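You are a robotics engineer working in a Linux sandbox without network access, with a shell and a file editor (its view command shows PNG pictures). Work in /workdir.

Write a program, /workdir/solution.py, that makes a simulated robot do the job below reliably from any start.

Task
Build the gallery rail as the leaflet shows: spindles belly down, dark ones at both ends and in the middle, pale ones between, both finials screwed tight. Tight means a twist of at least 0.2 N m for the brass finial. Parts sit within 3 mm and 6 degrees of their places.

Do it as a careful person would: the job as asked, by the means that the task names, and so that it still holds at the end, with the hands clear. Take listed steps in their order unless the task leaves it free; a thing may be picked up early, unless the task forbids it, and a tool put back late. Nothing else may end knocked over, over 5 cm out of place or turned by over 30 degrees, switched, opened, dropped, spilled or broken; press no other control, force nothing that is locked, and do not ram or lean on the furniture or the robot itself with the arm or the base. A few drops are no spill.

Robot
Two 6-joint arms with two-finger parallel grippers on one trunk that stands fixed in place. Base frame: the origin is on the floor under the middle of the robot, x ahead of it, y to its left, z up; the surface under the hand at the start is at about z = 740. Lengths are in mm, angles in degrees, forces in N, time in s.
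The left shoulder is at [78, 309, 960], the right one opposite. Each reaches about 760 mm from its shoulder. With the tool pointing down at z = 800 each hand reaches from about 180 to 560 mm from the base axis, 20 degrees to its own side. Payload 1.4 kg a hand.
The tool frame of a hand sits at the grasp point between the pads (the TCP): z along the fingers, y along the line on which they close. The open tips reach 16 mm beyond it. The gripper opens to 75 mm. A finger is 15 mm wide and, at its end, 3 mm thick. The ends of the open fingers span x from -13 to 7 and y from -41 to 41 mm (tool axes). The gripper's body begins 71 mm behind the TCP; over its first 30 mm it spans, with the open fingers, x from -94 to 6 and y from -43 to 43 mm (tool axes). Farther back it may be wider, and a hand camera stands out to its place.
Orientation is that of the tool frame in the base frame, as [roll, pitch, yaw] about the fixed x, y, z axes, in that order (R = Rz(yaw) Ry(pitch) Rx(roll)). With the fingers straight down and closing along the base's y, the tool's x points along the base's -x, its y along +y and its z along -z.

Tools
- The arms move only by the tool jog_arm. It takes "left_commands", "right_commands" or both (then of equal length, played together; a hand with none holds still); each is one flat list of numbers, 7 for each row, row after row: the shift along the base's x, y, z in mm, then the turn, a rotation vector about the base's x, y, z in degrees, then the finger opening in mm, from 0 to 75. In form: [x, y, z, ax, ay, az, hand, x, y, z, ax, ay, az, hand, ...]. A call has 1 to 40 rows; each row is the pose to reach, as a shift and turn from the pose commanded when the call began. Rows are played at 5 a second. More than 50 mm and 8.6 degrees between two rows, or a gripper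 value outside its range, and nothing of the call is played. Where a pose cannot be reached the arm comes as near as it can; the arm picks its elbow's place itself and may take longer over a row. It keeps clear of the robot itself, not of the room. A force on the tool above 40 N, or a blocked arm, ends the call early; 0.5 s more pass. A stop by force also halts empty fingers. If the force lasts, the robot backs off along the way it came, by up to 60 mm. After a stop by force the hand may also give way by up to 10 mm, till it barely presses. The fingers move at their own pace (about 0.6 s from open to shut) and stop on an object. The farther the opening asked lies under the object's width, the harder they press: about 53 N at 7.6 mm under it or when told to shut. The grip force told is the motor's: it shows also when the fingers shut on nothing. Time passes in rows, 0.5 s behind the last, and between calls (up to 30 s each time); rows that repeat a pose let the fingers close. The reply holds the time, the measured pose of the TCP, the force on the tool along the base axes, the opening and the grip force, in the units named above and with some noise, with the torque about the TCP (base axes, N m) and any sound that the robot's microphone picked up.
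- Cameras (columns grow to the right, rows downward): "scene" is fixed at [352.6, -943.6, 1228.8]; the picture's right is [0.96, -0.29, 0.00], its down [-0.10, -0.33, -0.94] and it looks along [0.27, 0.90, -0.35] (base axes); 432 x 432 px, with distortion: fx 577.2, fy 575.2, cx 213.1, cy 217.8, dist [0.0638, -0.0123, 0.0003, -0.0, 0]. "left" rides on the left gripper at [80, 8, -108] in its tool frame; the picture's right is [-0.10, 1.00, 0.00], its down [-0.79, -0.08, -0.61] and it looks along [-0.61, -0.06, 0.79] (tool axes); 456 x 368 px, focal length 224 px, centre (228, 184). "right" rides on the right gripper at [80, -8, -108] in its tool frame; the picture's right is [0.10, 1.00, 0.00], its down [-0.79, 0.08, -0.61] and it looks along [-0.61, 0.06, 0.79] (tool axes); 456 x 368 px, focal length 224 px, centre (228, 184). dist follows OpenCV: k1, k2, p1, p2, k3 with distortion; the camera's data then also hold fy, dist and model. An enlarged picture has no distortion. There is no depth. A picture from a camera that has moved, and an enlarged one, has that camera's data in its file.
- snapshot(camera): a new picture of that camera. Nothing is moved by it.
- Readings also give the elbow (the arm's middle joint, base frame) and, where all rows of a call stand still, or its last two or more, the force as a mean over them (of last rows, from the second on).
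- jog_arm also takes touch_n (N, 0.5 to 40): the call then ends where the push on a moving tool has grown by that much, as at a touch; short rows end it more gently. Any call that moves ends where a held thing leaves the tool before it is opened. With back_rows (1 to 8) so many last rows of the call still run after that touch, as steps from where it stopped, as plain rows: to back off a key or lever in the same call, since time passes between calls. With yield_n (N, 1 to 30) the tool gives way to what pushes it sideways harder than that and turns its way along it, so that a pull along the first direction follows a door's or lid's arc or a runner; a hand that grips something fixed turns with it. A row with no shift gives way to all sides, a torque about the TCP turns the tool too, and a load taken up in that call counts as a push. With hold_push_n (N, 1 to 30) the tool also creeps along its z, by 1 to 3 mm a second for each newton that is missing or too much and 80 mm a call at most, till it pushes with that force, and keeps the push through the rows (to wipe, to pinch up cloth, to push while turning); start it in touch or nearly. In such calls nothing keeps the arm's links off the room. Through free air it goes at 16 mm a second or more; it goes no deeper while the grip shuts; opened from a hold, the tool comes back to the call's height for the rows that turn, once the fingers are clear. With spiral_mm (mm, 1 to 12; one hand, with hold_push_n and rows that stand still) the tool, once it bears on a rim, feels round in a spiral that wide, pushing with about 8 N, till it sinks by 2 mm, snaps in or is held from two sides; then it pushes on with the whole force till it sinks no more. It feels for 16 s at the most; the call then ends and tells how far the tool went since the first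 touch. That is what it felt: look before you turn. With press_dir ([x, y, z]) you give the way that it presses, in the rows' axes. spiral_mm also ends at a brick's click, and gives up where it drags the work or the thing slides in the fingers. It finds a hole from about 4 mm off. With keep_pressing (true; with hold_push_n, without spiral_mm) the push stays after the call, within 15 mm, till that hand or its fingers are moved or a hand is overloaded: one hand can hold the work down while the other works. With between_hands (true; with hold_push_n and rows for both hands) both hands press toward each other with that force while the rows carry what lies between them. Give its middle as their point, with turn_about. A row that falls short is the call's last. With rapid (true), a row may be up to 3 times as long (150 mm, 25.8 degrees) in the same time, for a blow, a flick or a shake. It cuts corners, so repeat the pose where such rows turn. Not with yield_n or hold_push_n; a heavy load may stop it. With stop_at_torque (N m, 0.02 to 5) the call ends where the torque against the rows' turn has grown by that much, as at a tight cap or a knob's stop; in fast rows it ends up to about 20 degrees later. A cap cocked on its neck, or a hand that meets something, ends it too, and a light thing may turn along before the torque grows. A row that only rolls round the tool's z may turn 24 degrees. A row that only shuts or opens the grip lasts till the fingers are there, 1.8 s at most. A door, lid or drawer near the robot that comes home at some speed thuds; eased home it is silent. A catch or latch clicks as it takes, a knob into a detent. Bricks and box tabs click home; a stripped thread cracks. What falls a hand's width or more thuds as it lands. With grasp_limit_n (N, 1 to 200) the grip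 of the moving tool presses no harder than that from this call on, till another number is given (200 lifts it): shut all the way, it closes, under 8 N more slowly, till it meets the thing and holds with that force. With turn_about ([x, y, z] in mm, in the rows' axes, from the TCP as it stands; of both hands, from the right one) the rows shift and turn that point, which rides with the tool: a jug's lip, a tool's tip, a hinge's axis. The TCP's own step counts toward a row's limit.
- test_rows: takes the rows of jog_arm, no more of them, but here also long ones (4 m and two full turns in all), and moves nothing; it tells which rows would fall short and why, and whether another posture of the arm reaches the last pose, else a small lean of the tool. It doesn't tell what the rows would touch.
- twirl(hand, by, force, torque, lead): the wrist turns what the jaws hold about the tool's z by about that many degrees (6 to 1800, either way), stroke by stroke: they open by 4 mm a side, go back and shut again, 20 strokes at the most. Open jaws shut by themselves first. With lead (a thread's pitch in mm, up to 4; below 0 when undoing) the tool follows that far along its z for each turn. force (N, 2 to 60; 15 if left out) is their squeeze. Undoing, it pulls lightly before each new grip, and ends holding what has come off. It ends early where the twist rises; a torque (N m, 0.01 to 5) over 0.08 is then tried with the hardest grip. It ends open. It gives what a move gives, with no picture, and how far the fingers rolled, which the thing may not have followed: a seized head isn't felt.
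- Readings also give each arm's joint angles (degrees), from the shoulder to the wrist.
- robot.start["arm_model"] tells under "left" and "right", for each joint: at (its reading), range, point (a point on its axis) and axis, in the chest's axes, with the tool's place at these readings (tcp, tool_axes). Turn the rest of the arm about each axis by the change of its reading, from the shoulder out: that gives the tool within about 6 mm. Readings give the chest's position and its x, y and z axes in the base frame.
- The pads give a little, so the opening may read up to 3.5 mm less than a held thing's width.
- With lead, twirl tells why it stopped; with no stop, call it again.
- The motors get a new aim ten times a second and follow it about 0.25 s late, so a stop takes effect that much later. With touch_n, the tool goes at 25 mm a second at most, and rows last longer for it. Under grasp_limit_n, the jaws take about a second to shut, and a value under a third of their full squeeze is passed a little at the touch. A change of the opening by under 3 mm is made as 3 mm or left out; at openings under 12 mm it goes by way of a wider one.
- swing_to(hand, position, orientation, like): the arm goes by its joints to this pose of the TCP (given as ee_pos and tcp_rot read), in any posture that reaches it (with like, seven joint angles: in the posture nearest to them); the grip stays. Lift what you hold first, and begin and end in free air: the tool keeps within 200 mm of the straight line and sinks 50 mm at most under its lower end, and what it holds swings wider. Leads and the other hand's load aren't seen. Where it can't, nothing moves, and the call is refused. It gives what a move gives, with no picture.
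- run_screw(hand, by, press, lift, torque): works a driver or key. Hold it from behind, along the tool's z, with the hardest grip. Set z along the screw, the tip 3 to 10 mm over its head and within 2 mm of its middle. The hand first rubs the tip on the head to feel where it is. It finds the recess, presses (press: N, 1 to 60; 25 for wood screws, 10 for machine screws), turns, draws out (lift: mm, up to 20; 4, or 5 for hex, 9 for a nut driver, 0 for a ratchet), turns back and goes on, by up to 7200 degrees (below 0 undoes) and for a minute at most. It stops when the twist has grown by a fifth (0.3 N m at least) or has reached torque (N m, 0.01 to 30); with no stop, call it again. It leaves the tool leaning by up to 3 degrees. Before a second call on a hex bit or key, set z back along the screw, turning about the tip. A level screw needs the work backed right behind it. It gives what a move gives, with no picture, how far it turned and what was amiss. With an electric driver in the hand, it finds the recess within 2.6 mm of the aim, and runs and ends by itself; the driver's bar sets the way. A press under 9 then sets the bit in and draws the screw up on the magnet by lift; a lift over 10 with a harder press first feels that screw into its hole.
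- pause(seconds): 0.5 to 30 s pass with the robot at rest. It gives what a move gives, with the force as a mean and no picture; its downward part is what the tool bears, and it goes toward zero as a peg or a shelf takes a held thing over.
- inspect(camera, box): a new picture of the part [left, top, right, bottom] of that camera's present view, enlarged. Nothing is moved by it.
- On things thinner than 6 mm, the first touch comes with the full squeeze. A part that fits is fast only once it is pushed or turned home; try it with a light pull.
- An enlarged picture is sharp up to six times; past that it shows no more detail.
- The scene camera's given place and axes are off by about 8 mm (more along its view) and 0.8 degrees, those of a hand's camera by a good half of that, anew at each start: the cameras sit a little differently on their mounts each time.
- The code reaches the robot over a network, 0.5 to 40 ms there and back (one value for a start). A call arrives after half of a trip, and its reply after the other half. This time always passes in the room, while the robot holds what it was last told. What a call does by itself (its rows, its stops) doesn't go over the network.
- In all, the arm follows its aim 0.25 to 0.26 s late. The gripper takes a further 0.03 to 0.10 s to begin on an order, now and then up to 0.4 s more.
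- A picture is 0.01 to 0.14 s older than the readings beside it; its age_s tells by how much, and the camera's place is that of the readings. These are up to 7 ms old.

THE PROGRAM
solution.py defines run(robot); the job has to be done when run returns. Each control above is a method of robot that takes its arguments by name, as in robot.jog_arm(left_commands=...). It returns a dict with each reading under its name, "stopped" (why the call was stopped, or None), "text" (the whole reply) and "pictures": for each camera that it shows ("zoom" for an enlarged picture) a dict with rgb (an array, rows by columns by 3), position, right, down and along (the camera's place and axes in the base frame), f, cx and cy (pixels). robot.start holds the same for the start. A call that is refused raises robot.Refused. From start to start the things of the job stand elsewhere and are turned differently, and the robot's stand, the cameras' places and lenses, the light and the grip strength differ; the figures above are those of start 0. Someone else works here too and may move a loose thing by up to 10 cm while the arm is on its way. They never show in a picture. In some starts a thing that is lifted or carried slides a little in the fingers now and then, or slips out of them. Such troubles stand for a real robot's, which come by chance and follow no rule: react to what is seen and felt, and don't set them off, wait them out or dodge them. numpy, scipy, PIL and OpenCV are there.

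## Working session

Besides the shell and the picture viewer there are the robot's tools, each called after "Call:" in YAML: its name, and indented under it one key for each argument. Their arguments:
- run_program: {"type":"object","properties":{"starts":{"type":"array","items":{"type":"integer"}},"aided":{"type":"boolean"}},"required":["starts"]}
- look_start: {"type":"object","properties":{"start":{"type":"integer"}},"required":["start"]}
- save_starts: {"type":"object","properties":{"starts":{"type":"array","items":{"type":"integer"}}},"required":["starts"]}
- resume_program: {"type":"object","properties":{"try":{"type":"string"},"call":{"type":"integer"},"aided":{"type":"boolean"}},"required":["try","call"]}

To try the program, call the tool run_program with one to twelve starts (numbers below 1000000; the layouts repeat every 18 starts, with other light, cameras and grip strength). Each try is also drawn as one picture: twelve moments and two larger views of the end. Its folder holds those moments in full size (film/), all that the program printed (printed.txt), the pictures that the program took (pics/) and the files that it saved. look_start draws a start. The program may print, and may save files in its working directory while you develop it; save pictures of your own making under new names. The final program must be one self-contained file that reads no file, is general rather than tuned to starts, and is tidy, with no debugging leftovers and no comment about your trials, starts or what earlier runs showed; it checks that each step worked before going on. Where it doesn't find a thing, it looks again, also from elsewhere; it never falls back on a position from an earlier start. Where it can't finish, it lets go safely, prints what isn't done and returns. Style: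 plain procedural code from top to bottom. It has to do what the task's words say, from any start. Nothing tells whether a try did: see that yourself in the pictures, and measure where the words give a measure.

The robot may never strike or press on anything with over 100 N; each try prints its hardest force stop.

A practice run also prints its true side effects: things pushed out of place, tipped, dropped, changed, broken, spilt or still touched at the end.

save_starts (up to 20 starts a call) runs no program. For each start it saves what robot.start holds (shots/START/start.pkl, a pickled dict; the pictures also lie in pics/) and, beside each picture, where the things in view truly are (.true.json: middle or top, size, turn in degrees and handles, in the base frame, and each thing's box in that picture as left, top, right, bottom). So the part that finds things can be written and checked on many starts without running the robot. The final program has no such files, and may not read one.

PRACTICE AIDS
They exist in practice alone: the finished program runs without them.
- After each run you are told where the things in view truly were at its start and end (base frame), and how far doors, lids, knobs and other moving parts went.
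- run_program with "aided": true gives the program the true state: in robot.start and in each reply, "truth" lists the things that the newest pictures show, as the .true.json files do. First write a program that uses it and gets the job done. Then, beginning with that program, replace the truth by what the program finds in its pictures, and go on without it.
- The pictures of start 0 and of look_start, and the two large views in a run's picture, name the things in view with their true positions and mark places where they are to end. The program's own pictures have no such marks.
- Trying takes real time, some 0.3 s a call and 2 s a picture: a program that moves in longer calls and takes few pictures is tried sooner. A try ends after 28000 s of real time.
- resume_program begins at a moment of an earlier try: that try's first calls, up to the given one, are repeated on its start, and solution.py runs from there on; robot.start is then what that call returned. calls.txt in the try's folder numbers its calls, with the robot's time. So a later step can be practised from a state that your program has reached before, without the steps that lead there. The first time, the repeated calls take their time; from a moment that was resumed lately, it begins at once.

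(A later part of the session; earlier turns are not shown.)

```bash
cd /workdir && cat src/50_find.py src/90_main.py
```

```text
# ---------------------------------------------------------------- finding the parts

def length_of(kind):
    return PROFILE[kind][-1][0]


def radius_of(kind):
    return max(radius for _, radius in PROFILE[kind])


def along_axis(pose, heights):
    return pose[0] + np.multiply.outer(heights, pose[1][:, 2])


def middle_of(thing):
    kind = thing["kind"]
    return along_axis(thing["pose"], length_of(kind) / 2 if kind in PROFILE else BOARD[kind][2])


def upright(pose):
    return pose[1][2, 2] > 0.9


def standing(point):
    return np.array(point, float), np.eye(3)


def lying(kind, middle, angle):
    """The pose of a turned part that lies on the table with its middle at (x, y) and its top toward a heading."""
    rotation = yawed(angle) @ turn([0, 90, 0])
    return np.array([*middle[:2], TABLE + radius_of(kind)]) - rotation[:, 2] * length_of(kind) / 2, rotation


def new_thing(job, kind, colour, pose=None, on=None, seat=None):
    """A thing is 'seen' while its pose is known, moves with what it is 'on', and has a 'seat' once it is built in."""
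    job["things"].append({"kind": kind, "colour": colour, "pose": pose, "seen": pose is not None, "on": on, "seat": seat,
                          "turns": 0.0, "tight": False})
    return job["things"][-1]


def open_seats(job, kind):
    return [seat for seat in SEATS if seat[0] == kind and all(thing["seat"] != seat for thing in job["things"])]


def seat_pose(job, seat):
    return compose(job["bottom"]["pose"], standing([seat[2], 0, seat[3]]))


def at_end(job, kind, side):
    """The rod, post or finial that is built in at one end, if any."""
    return next((thing for thing in job["things"] if thing["seat"] and thing["seat"][0] == kind and side * thing["seat"][2] > 0), None)


def set_pose(job, thing, pose):
    for other in job["things"]:
        if other["on"] is thing:
            other["pose"] = compose(pose, compose(inverse(thing["pose"]), other["pose"]))
    thing.update(pose=pose, seen=True)


def solids(job, *but):
    """(kind, pose) of all that is known to be on the table, save some things."""
    return [(thing["kind"], thing["pose"]) for thing in job["things"]
            if thing["seen"] and (thing["on"] or thing)["seen"] and not any(thing is other for other in but)]


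def convex_pieces(kind, pose, grow=0.0):
    """Sets of points whose convex hulls make up a part, grown by some mm."""
    if kind in BOARD:
        length, width, height = BOARD[kind]
        pieces = np.array([list(itertools.product((-1, 1), (-1, 1), (0, 1)))]) * [length / 2 + grow, width / 2 + grow, height + grow]
    else:
        angles = np.linspace(0, 2 * np.pi, 16, endpoint=False)
        rings = np.array([np.c_[(r + grow) * np.cos(angles), (r + grow) * np.sin(angles), np.full(16, h)] for h, r in PROFILE[kind]])
        rings[[0, -1], :, 2] += [[-grow], [grow]]
        pieces = np.concatenate([rings[:-1], rings[1:]], axis=1)
    return pose[0] + pieces @ pose[1].T


def silhouette(view, parts, grow=0.0):
    """1 where the picture shows one of the parts, given as (kind, pose)."""
    mask = np.zeros(view["rgb"].shape[:2], np.uint8)
    for kind, pose in parts:
        pixels, depth = project(view, convex_pieces(kind, pose, grow))
        if depth.max() > 20 and (pixels.max((0, 1)) > 0).all() and (pixels.min((0, 1)) < mask.shape[::-1]).all():
            for piece in np.clip(pixels * 8, -1e5, 1e5).round().astype(np.int32):
                cv2.fillConvexPoly(mask, cv2.convexHull(piece), 1, shift=3)
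    return mask


def unclaimed(view, known):
    """1 where the picture shows neither the gripper nor one of the known things."""
    return free_mask(view) * (1 - silhouette(view, known, 2.5))


def colour_plans(views, colour, heights, known):
    """Plans of the table at some heights: in what share of the views each cell has the colour."""
    cells = np.vstack([np.dstack([*PLAN, np.full(PLAN[0].shape, TABLE + height)]) for height in heights]).astype(np.float32)
    hits, counts = 0, 0.3
    for view in views:
        mask = unclaimed(view, known)
        pixels, depth = project(view, cells)
        both = cv2.remap(np.dstack([colour_map(view, colour) * mask, mask]), pixels.astype(np.float32), None, cv2.INTER_LINEAR)
        weight = (depth > 40) * np.minimum(1, (350 / depth) ** 2)
        hits, counts = hits + both[..., 0] * weight, counts + both[..., 1] * weight
    return np.split((hits / counts).astype(np.float32), len(heights))


def patch_score(plan, length, width, angle):
    """How well a rectangle of the colour, with little of it round about, fits at each cell of a plan."""
    reach = np.arange(-int(length / 2 / CELL) - 5, int(length / 2 / CELL) + 6) * CELL
    x, y = np.meshgrid(reach, reach, indexing="ij")
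    along, across = np.abs(np.tensordot(yawed(-angle)[:2, :2], [x, y], 1))
    outside = np.maximum(along - length / 2, across - width / 2)
    inner, ring = outside < -1, (outside > 6) & (outside < 13)
    return cv2.filter2D(plan, -1, (inner / inner.sum() - 0.7 * ring / ring.sum()).astype(np.float32))


def peaks(scores, angles, count, apart):
    """The best places (x, y) and angles in score plans, one for each angle; they lie apart by (along, across) at least."""
    best, found = np.max(scores, axis=0), []
    while len(found) < count and best.max() > 0.2:
        i, j = np.unravel_index(best.argmax(), best.shape)
        place, angle = PLAN[:, i, j], angles[np.argmax([score[i, j] for score in scores])]
        along, across = np.abs(np.tensordot(yawed(-angle)[:2, :2], PLAN - place[:, None, None], 1))
        best[(along < apart[0]) & (across < apart[1])] = 0
        found.append((place, angle))
    return found


def guess_poses(views, kind, colour, known, count):
    """Poses on the table at which the colours suggest a thing of this kind; each guess is a list of rivals."""
    angles = np.arange(0, 180, 4.0 if kind in BOARD else 10.0)
    if kind in BOARD:
        length, width, height = BOARD[kind]
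        plan, = colour_plans(views, colour, [height], known)
        scores = [patch_score(plan, length, width, angle) for angle in angles]
        return [[board_pose([*place, angle])] for place, angle in peaks(scores, angles, count, (0.8 * length, width))]
    length, width = length_of(kind), 1.7 * radius_of(kind)
    plans = colour_plans(views, colour, [radius_of(kind), 0.45 * length, 0.8 * length], known)
    on_end = peaks([np.mean([patch_score(plan, width, width, 0) for plan in plans], axis=0)], [0], count, (22, 22))
    on_side = peaks([patch_score(plans[0], length, width, angle) for angle in angles], angles, count, (25, 20))
    turns = (0, 180) if length > 2 * width else range(0, 360, 45)
    return ([[standing([*place, TABLE])] for place, _ in on_end]
            + [[lying(kind, place, angle + more) for more in turns] for place, angle in on_side])


def best_views(views, kind, pose, known, count):
    """The few views that show most of a thing, the nearer the better."""
    points = along_axis(pose, np.linspace(0, length_of(kind), 5)) if kind in PROFILE else on_board(kind, pose, np.linspace(-0.45, 0.45, 7) * BOARD[kind][0])
    merits = []
    for view in views:
        pixels, depth = project(view, points)
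        seen = (sample(free_mask(view), pixels) > 0.9) & (depth > 40)
        for other, other_pose in in_the_way([view], points, known) if seen.any() else ():
            seen &= ~hidden_by(other, other_pose, points, view["camera"][0])
        merits.append((seen * view["f"] / depth).mean() * seen.mean())
    return [views[i] for i in np.argsort(merits)[::-1][:count] if merits[i] > 0]


def in_the_way(views, points, known, margin=20):
    """Those of the known things, save the thin rods, that may hide some of the points."""
    paths = np.vstack([(points[:, None] + np.arange(6, 200, 4)[:, None] * unit(view["camera"][0] - points)[:, None]).reshape(-1, 3)
                       for view in views])
    return [(kind, pose) for kind, pose in known if kind != "rod" and distance_to(kind, pose, paths).min() < margin]


def distance_to(kind, pose, points):
    """Roughly how far points lie outside a part."""
    local = (points - pose[0]) @ pose[1]
    if kind in BOARD:
        half = np.array(BOARD[kind]) / 2
        beyond = np.abs(local - half * UP) - half
    else:
        heights, radii = np.array(PROFILE[kind], float).T
        radius = np.interp(local[..., 2], heights + 1e-6 * np.arange(len(heights)), radii)
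        beyond = np.stack([np.hypot(local[..., 0], local[..., 1]) - radius, np.abs(local[..., 2] - heights[-1] / 2) - heights[-1] / 2], -1)
    return np.linalg.norm(np.maximum(beyond, 0), axis=-1) + np.minimum(beyond.max(-1), 0)


def core_points(kind, pose):
    """Points inside a turned part's outline, or on a board's top, for telling its colour."""
    if kind in PROFILE:
        return along_axis(pose, np.linspace(0.2, 0.85, 9) * length_of(kind))
    length, width, _ = BOARD[kind]
    return on_board(kind, pose, *(a.ravel() for a in np.meshgrid(np.linspace(-0.47, 0.47, 15) * length, [-0.35 * width, 0.35 * width])))


def colour_match(view, kind, colour, pose, known):
    """How well (0 to 1) the colour fills a thing's silhouette and ends at it."""
    inside, around = silhouette(view, [(kind, pose)]), silhouette(view, [(kind, pose)], 5)
    doubtful = [(other, other_pose) for other, other_pose in known if colour != "brass" or other == "finial"]
    front = silhouette(view, in_the_way([view], core_points(kind, pose), known, 4), 1.5)
    weight = free_mask(view) * (1 - front) * np.maximum(inside, around * (1 - silhouette(view, doubtful, 2)))
    found = colour_map(view, colour)
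    return (weight * inside * found).sum() / ((weight * np.maximum(inside, found)).sum() + 1e-6)


def fit_resting(views, kind, colour, pose, known, search, turning=0):
    """Fits a thing that may have slid and turned on what it rests on. Gives its pose and how well (0 to 1) it fits."""
    fits = []
    freedoms = [slide(way, 2 + search, search) for way in np.eye(3)[:2]]
    if kind in BOARD or not upright(pose):
        freedoms.append(swivel(UP, core_points(kind, pose).mean(0), 2 + turning, turning))
    for view in best_views(views, kind, pose, known, 3):
        others = in_the_way([view], core_points(kind, pose), known)
        fitted, share, found = fit_outline([view], kind, pose, freedoms, others)
        fits.append((fitted, np.sqrt(share) * min(1, found / 30) * colour_match(view, kind, colour, fitted, known)))
        if fits[0][1] < 0.15:
            break
    if not fits:
        return pose, 0
    return max(fits[:2], key=lambda fit: fit[1])[0], np.mean([fit for _, fit in fits])


def find_things(views, kind, colour, known, count, former, riders):
    """The poses of up to count things of a kind on the table, apart from the known ones, best first.

    Their former poses are tried too. Riders are what stands on such a thing, as (kind, pose in its frame).
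    """
    def tried(pose, search, turning):
        return fit_resting(views, kind, colour, pose, known + [(rider, compose(pose, own)) for rider, own in riders], search, turning)

    # A board that has slid lengthwise still fits its former pose fairly well.
    fits = [(pose, fit * (0.8 if kind in BOARD else 1.1)) for pose, fit in (tried(pose, 4, 2) for pose in former)]
    for rivals in guess_poses(views, kind, colour, known, count + 2):
        turning = 5 if kind in BOARD else 24 if len(rivals) > 2 else 10
        fits.append(max((tried(pose, 6, turning) for pose in rivals), key=lambda fit: fit[1]))
    found = []
    for pose, fit in sorted(fits, key=lambda fit: -fit[1]):
        core = core_points(kind, pose)
        if fit > GOOD_FIT and all(distance_to(*other, core).min() > 2 for other in known + [(kind, p) for p in found]):
            found.append(pose)
    return found[:count]


def slot_pose(kind, pose, along):
    """The pose of a spindle that stands in a board."""
    return standing(on_board(kind, pose, along) - TENON * UP)


def find_in_blocks(job, views, missing):
    """Looks into the blocks' slots for missing spindles of one colour."""
    blocks = [thing for thing in job["things"] if thing["kind"] == "block" and thing["seen"]]
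    slots = [(block, slot_pose("block", block["pose"], along)) for block in blocks for along in BLOCK_SLOTS]
    freedoms = [slide(way, 2, 3) for way in np.eye(3)[:2]]
    for block, pose in slots:
        beside = [("block", block["pose"])] + [("spindle", other) for _, other in slots if other is not pose]
        shown = best_views(views, "spindle", pose, beside, 4) if missing else []
        colours = [colour_at([view], missing[0]["colour"], along_axis(pose, np.arange(35, 80, 5)))[0].mean() for view in shown]
        if shown and np.median(colours) > 0.5:
            others = in_the_way(shown, core_points("spindle", pose), beside)
            if np.median([fit_outline([view], "spindle", pose, freedoms, others)[1] for view in shown]) > GOOD_FIT:
                missing.pop().update(pose=pose, seen=True, on=block)


def find_in_seats(job, views, missing):
    """Looks whether missing parts of one kind and colour already stand where they belong."""
    for seat in open_seats(job, missing[0]["kind"]) if missing and job["bottom"]["seen"] else ():
        pose = seat_pose(job, seat)
        if missing and seat[1] == missing[0]["colour"] and fit_resting(views, *seat[:2], pose, solids(job), 2)[1] > GOOD_FIT:
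            missing.pop().update(pose=pose, seen=True, on=job["bottom"], seat=seat)


def survey(job, views):
    """Finds all loose things anew in the views."""
    for thing in job["things"]:
        if thing["on"] and not thing["seat"]:
            thing.update(seen=False, on=None)
    for kind, colour, _ in KIT:
        group = [thing for thing in job["things"] if (thing["kind"], thing["colour"]) == (kind, colour)
                 and not thing["seat"] and thing is not job["carried"]]
        former = [thing["pose"] for thing in group if thing["seen"]]
        riders = [(thing["kind"], compose(inverse(thing["on"]["pose"]), thing["pose"]))
                  for thing in job["things"] if thing["seat"] and kind == "bottom"]
        for thing in group:
            thing["seen"] = False
        if kind == "spindle":
            find_in_blocks(job, views, list(group))
        if kind in PROFILE:
            find_in_seats(job, views, [thing for thing in group if not thing["seen"]])
        missing = [thing for thing in group if not thing["seen"]]
        if missing:
            for thing, pose in zip(missing, find_things(views, kind, colour, solids(job), len(missing), former, riders)):
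                set_pose(job, thing, pose)


# ---------------------------------------------------------------- the job

def begin(robot):
    job = {"robot": robot, "reading": dict(robot.start), "opening": dict.fromkeys(HANDS, 75), "lag": dict.fromkeys(HANDS, 0.0),
           "arm": {hand: read_arm(robot.start, hand) for hand in HANDS}, "load": {}, "carried": None, "things": [],
           "idle": {hand: [0.06] for hand in HANDS}}
    job["command"] = {hand: read_pose(job, hand) for hand in HANDS}
    return job


def take_stock(job):
    """Calibrates the arms and finds all things."""
    park(job, HANDS)
    rails, views = calibrate(job)
    for kind, colour, count in KIT:
        for _ in range(count):
            thing = new_thing(job, kind, colour, rails.get(kind))
            if kind in RAILS:
                job[kind] = thing
    for side in (1, -1):
        seat = "rod", None, side * ROD_AT, BOARD["bottom"][2], 0
        new_thing(job, "rod", None, seat_pose(job, seat), job["bottom"], seat)
    survey(job, views)


def build(job):
    """Does the leaflet's steps that are still open."""
    for kind in RAILS:
        if not job[kind]["seen"]:
            raise Trouble(f"the {kind} rail is missing")
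    if on_board("bottom", job["bottom"]["pose"], [-ROD_AT, ROD_AT])[:, 0].max() > WORK_X + 25 and not job["top"]["seat"]:
        if job["carried"]:
            put_away(job)
        draw_near(job)
    for kind in ("post", "spindle"):
        while open_seats(job, kind):
            fit_part(job, kind)
    if open_seats(job, "top"):
        fit_top(job)
    while open_seats(job, "finial") or loose_finials(job):
        if loose_finials(job) and not job["carried"]:
            screw_down(job, loose_finials(job)[0])
        else:
            fit_part(job, "finial")


def loose_finials(job):
    return [thing for thing in job["things"] if thing["kind"] == "finial" and thing["seat"] and not thing["tight"]]


def free_hands(job):
    """Opens the hands that carry nothing, lays the top rail back, and lifts both hands clear."""
    relax(job, HANDS)
    if job["carried"] and job["carried"]["kind"] == "top":
        lay_top(job)
    for hand, (kind, held) in list(job["load"].items()):
        # A finial that has caught its thread would take the gallery along.
        ways = [placed(here(job, hand), held[0]) - seat_pose(job, seat)[0] for seat in open_seats(job, "finial")]
        if kind == "finial" and any(way[2] < 2.5 and np.linalg.norm(way) < 20 for way in ways):
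            job.update(load={}, carried=None)
    set_fingers(job, {hand: 0 if hand in job["load"] else min(75, gap(job, hand) + 14) for hand in HANDS})
    travel(job, {hand: approach(here(job, hand), job["load"].get(hand)) for hand in HANDS}, 10)


def left_undone(job):
    steps = [f"{len(open_seats(job, kind))} {name} not set" for kind, name in
             (("post", "post(s)"), ("spindle", "spindle(s)"), ("top", "top rail"), ("finial", "finial(s)")) if open_seats(job, kind)]
    return steps + ["a finial not tight" for _ in loose_finials(job)]


def run(robot):
    job = begin(robot)
    for attempt in range(12):
        try:
            if attempt:
                free_hands(job)
            if job["things"]:
                look_round(job, (0, 10, -10)[attempt % 3])
            else:
                take_stock(job)
            build(job)
            break
        except (Trouble, robot.Refused) as trouble:
            print(f"Looking again: {trouble}.")
    try:
        free_hands(job)
        if job["carried"]:
            put_away(job)
        park(job, HANDS)
    except (Trouble, robot.Refused) as trouble:
        print(f"The hands aren't clear: {trouble}.")
    undone = left_undone(job)
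    print("Not done: " + ", ".join(undone) + "." if undone else "The gallery rail is built, and both finials are tight.")
```

```bash
cd /workdir && cat src/75_top.py src/80_screw.py; cat dev/r6.py; cat dev/body.py; cat dev/hook.py dev/full.py; cat dev/sum.sh
```

```text
# ---------------------------------------------------------------- the top rail

def end_grip(job, hand, poses):
    """The best pose, in the top rail's frame, for a tool that holds it across near one end through some poses."""
    balls, options = cloud(solids(job, job["top"])), []
    for along, pitch in itertools.product(range(150, 200, 10), range(0, 41, 5)):
        grip = np.array([SIDE[hand] * along, 0, 0.0]), tool_rotation(90 + SIDE[hand] * 90, pitch)
        grip = shifted(grip, (3 - finger_points(grip, 0)[:, 2].min()) * UP)
        tools = [compose(pose, grip) for pose in poses]
        view = dict(job["arm"][hand], camera=compose(grip, true_mount(job["arm"][hand])))
        row = project(view, np.array([SIDE[hand] * (ROD_AT + 14), 0, -45]))[0][1]
        cost = sum(pose_cost(job, hand, tool, shifted(tool, 45 * UP), opening_for("top"), balls) for tool in tools)
        options.append((cost + max(0, 16 - row) + row / 30, grip))
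    cost, grip = min(options, key=lambda option: option[0])
    if cost == np.inf:
        raise Trouble("the top rail can't be gripped where it is")
    return grip


def carry_top(job, pose, step):
    travel(job, {hand: compose(pose, inverse(held)) for hand, (_, held) in job["load"].items()}, step)


def take_top(job, seat):
    """Grips the top rail with both hands and lifts it over the gallery's height."""
    top = job["top"]
    job["opening"].update(dict.fromkeys(HANDS, opening_for("top")))
    grips = {hand: end_grip(job, hand, [top["pose"], seat]) for hand in HANDS}
    fly(job, {hand: approach(compose(top["pose"], grips[hand])) for hand in HANDS})
    locate_rail(job, top, 22)
    travel(job, {hand: shifted(compose(top["pose"], grips[hand]), 22 * UP) for hand in HANDS}, 15)
    seen = locate_rail(job, top, 4)
    creep(job, {hand: (ZERO, placed(seen[hand], grips[hand][0])) for hand in HANDS}, 1, 1.2)
    set_fingers(job, dict.fromkeys(HANDS, 0))
    if any(abs(gap(job, hand) + 2 - BOARD["top"][1]) > 4 for hand in HANDS):
        raise Trouble("the top rail was missed")
    job["load"].update({hand: ("top", compose(inverse(here(job, hand)), seen[hand])) for hand in HANDS})
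    job["carried"], top["seen"] = top, False
    carry_top(job, shifted(top["pose"], (CLEAR + 8 - TABLE) * UP), 12)


def lay_top(job):
    """Lays the top rail back where it was taken from."""
    top = job["top"]
    travel(job, {hand: shifted(here(job, hand), max(0, CLEAR + 20 - here(job, hand)[0][2]) * UP) for hand in job["load"]}, 8)
    for height in (CLEAR - TABLE, 15):
        carry_top(job, shifted(top["pose"], height * UP), 10)
    creep(job, {hand: (ZERO, compose(top["pose"], inverse(held))[0]) for hand, (_, held) in job["load"].items()}, 1, 5, 15)
    top["seen"] = True
    let_go(job, dict.fromkeys(HANDS, opening_for("top")))


def sight_end(job, hand):
    """Looks at the held rail's end and at the rod beside it. Gives the aim that brings the rail's hole onto the rod."""
    hole, rod = SIDE[hand] * ROD_AT * np.eye(3)[0], at_end(job, "rod", SIDE[hand])["pose"]
    rail = compose(here(job, hand), job["load"][hand][1])
    view = look_at(job, hand, np.array([placed(rail, hole), placed(rail, 0.8 * hole), along_axis(rod, 75)]), 24)
    lengthwise, across, _ = rail[1].T
    freedoms = [slide(lengthwise, 8, 14), slide(across, 3, 3), slide(UP, 1), swivel(across, view["tool"][0], 0.5),
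                swivel(UP, view["tool"][0], 0.5)]
    rail, share, _ = fit_outline([view], "top", rail, freedoms)
    if share < GOOD_FIT:
        raise Trouble(f"the top rail in the {hand} hand can't be made out")
    job["load"][hand] = "top", compose(inverse(view["tool"]), rail)
    rod, share, _ = fit_outline([view], "stem", rod, [slide(way, 6, 8) for way in np.eye(3)[:2]], [("top", rail)])
    if share < GOOD_FIT:
        raise Trouble("the rods aren't where they were")
    return placed(job["load"][hand][1], hole), along_axis(rod, length_of("rod"))


def fit_top(job):
    """Sets the top rail on the rods and the spindles, and presses it home."""
    seat, = open_seats(job, "top")
    pose, depth = seat_pose(job, seat), seat[4]
    take_top(job, pose)
    for _ in range(4):
        carry_top(job, shifted(pose, (depth + 16) * UP + 45 * pose[1][:, 1]), 10)
        aims = {hand: sight_end(job, hand) for hand in HANDS}
        carry_top(job, shifted(pose, (depth + 14) * UP), 8)
        if creep(job, aims, -6, 0.6) and creep(job, {hand: (point, place - depth * UP) for hand, (point, place) in aims.items()}, 1.5, 5, 3):
            nudge(job, dict.fromkeys(HANDS, -10 * UP))
            job["top"].update(pose=pose, seen=True, on=job["bottom"], seat=seat)
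            return let_go(job, dict.fromkeys(HANDS, opening_for("top")))
        ease_up(job, HANDS, depth)
    raise Trouble("the top rail doesn't go on")


# ---------------------------------------------------------------- screwing the finials down

def yaw_of(tool):
    return heading(np.cross(tool[1][:, 1], UP))


def stroke_ends(job, hand, finial, centre):
    """The yaws, from and to, of the least awkward clockwise stroke about an upright line."""
    balls, yaws = cloud(solids(job, finial)), np.arange(165, -166, -15)
    tools = [(centre, tool_rotation(yaw, 0)) for yaw in yaws]
    costs = np.array([pose_cost(job, hand, tool, approach(tool), opening_for("finial"), balls) for tool in tools])
    for steps in (11, 9, 7, 5):
        sums = [costs[first:first + steps + 1].sum() for first in range(len(yaws) - steps)]
        if min(sums) < np.inf:
            return yaws[np.argmin(sums)], yaws[np.argmin(sums) + steps]
    raise Trouble("there is no room to turn a finial")


def roll(job, hand, centre, yaw, step, **options):
    """Turns an upright tool about its point to a yaw, by some degrees a row. Tells why it was stopped."""
    start = yaw + wrap(yaw_of(here(job, hand)) - yaw + 90 * np.sign(step)) - 90 * np.sign(step)
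    yaws = np.r_[np.arange(start, yaw, step), yaw, yaw]
    return play(job, {hand: [motor_pose(job, hand, (centre, tool_rotation(each, 0))) for each in yaws]}, **options)


def centre_on(job, hand, centre):
    for _ in range(4):
        misses = misses_of(job, {hand: (ZERO, centre)})
        if np.linalg.norm(misses[hand][:2]) < 1:
            return
        steer(job, misses, {hand: 0})


def hold_gallery(job, hand):
    """Grips the top rail near one end, so that the gallery can't swing round."""
    top = job["top"]
    grip = end_grip(job, hand, [top["pose"]])
    job["opening"][hand] = opening_for("top")
    fly(job, {hand: above(shifted(compose(top["pose"], grip), 35 * UP))})
    creep(job, {hand: (ZERO, placed(look_at_rail(job, hand, top, 14), grip[0]))}, 2, 1)
    set_fingers(job, {hand: 0})
    if abs(gap(job, hand) + 2 - BOARD["top"][1]) > 4:
        raise Trouble("the top rail was missed")


def twist_of(job, hand):
    """The torque against a clockwise turn, beyond what is read while a finial runs free."""
    return job["reading"][hand + "_ft_torque"][2] - min(0.12, np.median(job["idle"][hand]))


def tighten(job, hand, centre, last, twists):
    """Turns on in small steps, to a last yaw at most, and adds each step's twist to a list. Tells whether it got tight."""
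    for yaw in np.arange(yaw_of(here(job, hand)) - 5, last, -5):
        if play(job, {hand: [motor_pose(job, hand, (centre, tool_rotation(yaw, 0)))] * 2}):
            raise Trouble("the turning of a finial was stopped")
        twists.append(twist_of(job, hand))
        if np.mean(twists[-3:]) > TWIST or np.sum(np.greater(twists, LEAST_TWIST)) > 20:
            return True
    return False


def screw_down(job, finial):
    """Screws a finial home stroke by stroke, the last ones slowly, while the other hand holds the gallery."""
    hand, opening = "left" if finial["seat"][2] > 0 else "right", opening_for("finial")
    centre = seat_pose(job, finial["seat"])[0] + (GRIP_AT["finial"] - 3) * UP
    first, last = stroke_ends(job, hand, finial, centre)
    park(job, [hand])
    hold_gallery(job, OTHER[hand])
    job["opening"][hand] = opening
    fly(job, {hand: (centre + 32 * UP, tool_rotation(first, 0))})
    centre[:2] = on_board("top", look_at_rail(job, hand, job["top"], 14), finial["seat"][2])[:2]
    creep(job, {hand: (ZERO, centre)}, 2, 1)
    snug, twists = finial["turns"] > FINIAL_TURNS, [0.0, 0.0]
    while finial["turns"] < FINIAL_TURNS + 3:
        centre_on(job, hand, centre)
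        set_fingers(job, {hand: 0})
        if abs(gap(job, hand) + 2 - 2 * GRIP_RADIUS["finial"]) > 4:
            finial.update(seen=False, seat=None)
            raise Trouble("a finial was missed")
        before = here(job, hand)
        if snug:
            finial["tight"] = tighten(job, hand, centre - UP, last, twists)
        else:
            stopped = roll(job, hand, centre - 2 * UP, last, -7.5, stop_at_torque=0.15)
            snug = bool(stopped) or twist_of(job, hand) > 0.12
            job["idle"][hand] += [job["reading"][hand + "_ft_torque"][2]] * (not snug)
        after = here(job, hand)
        finial["turns"] += abs(wrap(yaw_of(before) - yaw_of(after) - 90) + 90) / 360
        finial["pose"] = shifted(seat_pose(job, finial["seat"]), -min(finial["turns"], FINIAL_TURNS) * UP)
        if finial["tight"]:
            return let_go(job, {hand: opening, OTHER[hand]: opening_for("top")})
        if not snug:
            # The finial's axis lies about midway between the tool's places before and after half a turn.
            centre[:2] = (before[0] + after[0])[:2] / 2
        relax(job, [hand])
        set_fingers(job, {hand: opening})
        roll(job, hand, centre, first, 7.5)
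    raise Trouble("a finial doesn't get tight")


exec(open('dev/lib.py').read())
import re
arm,out=pickle.load(open('runs/039_start0/body.pkl','rb'))
print(arm['points'].round(0))
rows=[]
for key,poses,t in out:
    m=re.search(r'row ([\d, ]+) \(',t); bad=set(map(int,m.group(1).split(','))) if m else set()
    if 'REFUSED' in t: continue
    info=[]
    for i,p in enumerate(poses):
        q,miss=solve_joints(arm,p); lo,hi=arm['range'].T
        room=min((q-lo).min(),(hi-q).min()) if miss<.3 else -1
        info.append((room>1,i+1 in bad,q))
    # first failing row after an ok row where the joints have room
    for i in range(1,16):
        if info[i][0] and info[i][1] and not info[i-1][1]:
            p=poses[i]; _,pts,_=forward(arm,info[i][2]); b=arm['points'][0]
            c=hand_corners(p); r=lambda x:np.linalg.norm((x-b)[...,:2],axis=-1)
            print(key,'r',420-20*i,'q',info[i][2].round(0),'j4 r%.0f z%.0f'%(r(pts[3]),pts[3][2]),'j5 r%.0f z%.0f'%(r(pts[4]),pts[4][2]),'hand r%.0f z%.0f'%(r(c).min(),c[r(c).argmin(),2]),t.split('(row')[1].split(';')[0][:30])
            break
def run(robot):
    job=begin(robot); out=[]; hand='left'; arm=job['arm'][hand]; p0,R0=job['command'][hand]; base=arm['points'][0]
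    for z,bearing,dy,pitch in itertools.product((760,870,980),(-70,-35,0,35),(-80,-40,0,40,80),(-40,0,25,50,75)):
        if pitch>55 and z<800: continue
        R=tool_rotation(bearing+dy,pitch); poses=[(np.r_[base[:2],z]+r*yawed(bearing)[:,0],R) for r in range(420,119,-20)]
        rows=[float(x) for p,R in poses for x in (*(p-p0),*turn_vector(R@R0.T),40)]
        try: t=robot.test_rows(left_commands=rows)['text']
        except robot.Refused as e: t='REFUSED '+str(e)
        out.append(((z,bearing,dy,pitch),poses,t))
    pickle.dump((arm,out),open('body.pkl','wb'))
    for o in out[::40]: print(o[0],o[2][:300])

# ======== dev hooks
import pickle,time,traceback,sys,os,glob
np.set_printoptions(precision=2,suppress=True,linewidth=200)
_OUT=open('out.txt','w'); VIEWS=[]; JOB={}
def log(*a):
    j=JOB.get('job'); print('[%5.0f c%d v%d]'%(j['reading']['time_s'] if j else 0,JOB.get('calls',0),len(VIEWS)),*a,file=_OUT,flush=True)
class Counted:
    def __init__(s,r): s.r=r; s.start=r.start; s.Refused=r.Refused
    def __getattr__(s,n):
        def f(**k):
            r=getattr(s.r,n)(**k)
            JOB['calls']=JOB.get('calls',0)+1
            if r.get('truth'): JOB['truth']=r['truth']
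            extra=[l for l in r['text'].split('\n') if not l.startswith(('left_','right_','chest','time_s','taken','left joints','right joints','truth')) and 'times; it has' not in l]
            if extra or r.get('stopped'): log('   <',n,r.get('stopped'),'|'.join(extra)[:400])
            return r
        return f
_begin=begin
def begin(robot):
    JOB['job']=_begin(Counted(robot)); return JOB['job']
_look=look
def look(job,hand,box=None):
    v=_look(job,hand,box); v['n']=len(VIEWS); v['call']=JOB['calls']; w={k:x for k,x in v.items() if k!='rgb'}; w['load']=dict(job['load']); w['solids']=solids(job); VIEWS.append(w); return v
def dump(name='views.pkl',**extra):
    j=JOB['job']
    pickle.dump(dict(views=VIEWS,arm=j['arm'],fits=FITS,**extra),open(name,'wb'))
def checkpoint(name):
    j=JOB['job']; state={k:x for k,x in j.items() if k!='robot'}; state['reading']={k:x for k,x in j['reading'].items() if k not in('pictures','truth')}
    pickle.dump(state,open('ck_%d.pkl'%JOB['calls'],'wb')); log('CHECKPOINT',name,JOB['calls'])
def restore(robot):
    """finds the checkpoint whose readings match robot.start"""
    for f in sorted(glob.glob('/workdir/runs/*/ck_*.pkl'),reverse=True):
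        s=pickle.load(open(f,'rb'))
        if abs(s['reading']['time_s']-robot.start['time_s'])<0.5 and all(np.abs(np.subtract(s['reading'][h+'_ee_pos'],robot.start[h+'_ee_pos'])).max()<6 for h in HANDS):
            s['reading'].update(robot.start)
            s['robot']=Counted(robot); JOB['job']=s; JOB['calls']=int(f.split('ck_')[1][:-4]); log('restored',f); return s
    raise RuntimeError('no checkpoint')
FITS=[]
_fit_outline=fit_outline
def fit_outline(views,kind,pose,freedoms,others=()):
    r=_fit_outline(views,kind,pose,freedoms,others)
    caller=sys._getframe(1).f_code.co_name; c2=sys._getframe(2).f_code.co_name
    stack=[f.name for f in traceback.extract_stack()]
    if 'n' in views[0] and not {'survey','calibrate'}&set(stack):
        for v in views: FITS.append(dict(n=v['n'],camera=v['camera'],tool=v['tool'],beside=v.get('beside',[]),kind=kind,start=pose,pose=r[0],share=r[1],found=r[2],caller=caller,others=list(others),freedoms=freedoms))
        ref=0 if kind not in BOARD else np.clip((views[0]['tool'][0]-pose[0])@pose[1][:,0],-235,235)*np.eye(3)[0]
        log('    fit',caller,kind,'v%d'%views[0]['n'],'share %.2f n %d'%(r[1],r[2]),'moved',r[0][0]+r[0][1]@(ref+ZERO)-pose[0]-pose[1]@(ref+ZERO),'turn',turn_vector(r[0][1]@pose[1].T))
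    return r
def desc(t): return '%s yaw %.0f pitch %.0f'%(t[0].round(1),heading(np.cross(t[1][:,1],UP)),pitch_of(t))
def traced(name,fmt):
    f=globals()[name]
    def g(*a,**k):
        log('>',name,fmt(*a,**k)); return f(*a,**k)
    globals()[name]=g
def show_things(job):
    for t in job['things']: log('  thing',t['kind'],t['colour'],None if t['pose'] is None else (t['pose'][0].round(1),'up' if upright(t['pose']) else 'LYING %.0f'%heading(t['pose'][1][:,2]),round(heading(t['pose'][1][:,0]))),'' if t['seen'] else 'UNSEEN','done' if t['seat'] else '')
_creep=creep; _play=play; TRACK=[]
def play(job,paths,**o):
    r=_play(job,paths,**o)
    if TRACK: TRACK[-1]()
    return r
def creep(job,aims,end,tolerance,slack=0):
    rows=[]
    def f(): rows.append('|'.join('%.1f,%.1f,%.1f'%tuple(placed(here(job,h),p)-q) for h,(p,q) in aims.items()))
    f(); TRACK.append(f); TROWS[0]=rows
    try: r=_creep(job,aims,end,tolerance,slack)
    finally: TRACK.pop()
    log('    creep',end,r,len(rows),' '.join(rows),'lag',*['%.1f'%sag(job,h) for h in aims]); return r
TROWS=[[]]; _wiggle=wiggle
def wiggle(job,hands,radius):
    TROWS[0].append('W%.1f'%radius); return _wiggle(job,hands,radius)
_ease_up=ease_up
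def ease_up(job,hands,height):
    rows=[]; p0={h:here(job,h)[0] for h in hands}
    def f(): rows.append('|'.join('%.1f,%.1f,%.1f'%tuple(here(job,h)[0]-p0[h]) for h in hands))
    TRACK.append(f)
    try: _ease_up(job,hands,height)
    finally: TRACK.pop()
    log('    ease_up',' '.join(rows))
_set_fingers=set_fingers
def set_fingers(job,openings,**o):
    before={h:here(job,h)[0] for h in openings}
    r=_set_fingers(job,openings,**o); log('    fingers',openings,[(before[h].round(1),(here(job,h)[0]-before[h]).round(1),gap(job,h),job['reading'][h+'_grip_force']) for h in openings]); return r
traced('take',lambda job,thing,plan:(plan['hand'],thing['kind'],thing['colour'],desc(plan['tool']),'->',desc(compose(plan['goal'],inverse(plan['held']))),round(plan['cost'],1)))
VERBOSE=[0]
_play2=play
def play(job,paths,**o):
    r=_play2(job,paths,**o)
    if VERBOSE[0]:
        for h,path in paths.items():
            rp=read_pose(job,h); c=job['command'][h]; q=read_joints(job,h); qc,miss=solve_joints(job['arm'][h],c,q)
            log('      play',h,len(path),'cmd',c[0].round(1),'read-cmd',(rp[0]-c[0]).round(1),turn_vector(rp[1]@c[1].T).round(1),'q',np.array(job['reading'][h+'_joint angles']),'dq',(q-qc).round(2),'F',job['reading'][h+'_force'])
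    return r

def after(name,f):
    g=globals()[name]
    def h(*a,**k):
        r=g(*a,**k); f(r,*a,**k); return r
    globals()[name]=h
_Tinit=Trouble.__init__
def _init(s,*a): log('TROUBLE',*a,'@',' < '.join(f.name for f in traceback.extract_stack()[-2:-9:-1] if f.name not in('h','g'))); _Tinit(s,*a)
Trouble.__init__=_init
after('take_stock',lambda r,job:(show_things(job),checkpoint('stock')))
after('look_round',lambda r,job,*a:(show_things(job),checkpoint('round')))
after('draw_near',lambda r,job:checkpoint('drawn'))
after('fit_part',lambda r,job,k:checkpoint(k))
after('fit_top',lambda r,job:checkpoint('top'))
after('screw_down',lambda r,job,f:(log('TIGHT turns %.2f'%f['turns']),checkpoint('tight')))
def _rolled(r,job,hand,centre,yaw,step,**o):
    if step<0: rd=job['reading']; log('    roll',step,'stop' if r else '','miss',(here(job,hand)[0]-centre).round(1),'centre',centre.round(1),'yaw %.1f'%yaw_of(here(job,hand)),'T',rd[hand+'_ft_torque'][2])
after('roll',_rolled)
_tighten=tighten
def tighten(job,hand,centre,last,tw):
    rows=[]; TRACK.append(lambda:rows.append('%.0f:%.2f(%.0f,%.0f)'%(yaw_of(here(job,hand)),twist_of(job,hand),*(here(job,hand)[0]-centre)[:2])))
    try: return _tighten(job,hand,centre,last,tw)
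    finally: TRACK.pop(); log('    tighten idle %.2f'%np.median(job['idle'][hand]),' '.join(rows))
_fit_resting=fit_resting
def fit_resting(views,kind,colour,pose,known,search,turning=0):
    r=_fit_resting(views,kind,colour,pose,known,search,turning); c=sys._getframe(1).f_code.co_name
    if c in('look_again','find_in_seats') or sys._getframe(2).f_code.co_name=='fit_part': log('    resting',c,kind,colour,'fit %.2f'%r[1])
    return r
_run=run
def run(robot):
    try: _run(robot)
    except Exception: log(traceback.format_exc()); print('CRASH',traceback.format_exc()[-300:])
    dump()
def _sighted(r,job,hand,seat):
    part=compose(here(job,hand),job['load'][hand][1]); log('    sight foot',(part[0]-r).round(1),'tilt',np.degrees(part[1][:2,2]).round(1),'mouth',r.round(1))
after('sight',_sighted)

#!/bin/bash
# sum.sh RUN : troubles and tightening per start
for r in /workdir/runs/$1*; do echo "== $(basename $r) $(tail -1 $r/out.txt | cut -c1-20)"; grep "TROUBLE\|Traceback\|TIGHT\|left the tool\|thud\|crack\|force" $r/out.txt | cut -c1-${W:-150} | head -${N:-8}; grep " tighten" $r/out.txt | awk '{printf "   tighten n=%d:",NF-7; for(i=NF-5;i<=NF;i++){s=$i; sub(/.*:/,"",s); sub(/\(.*/,"",s); printf " %s",s} print ""}'; done
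```

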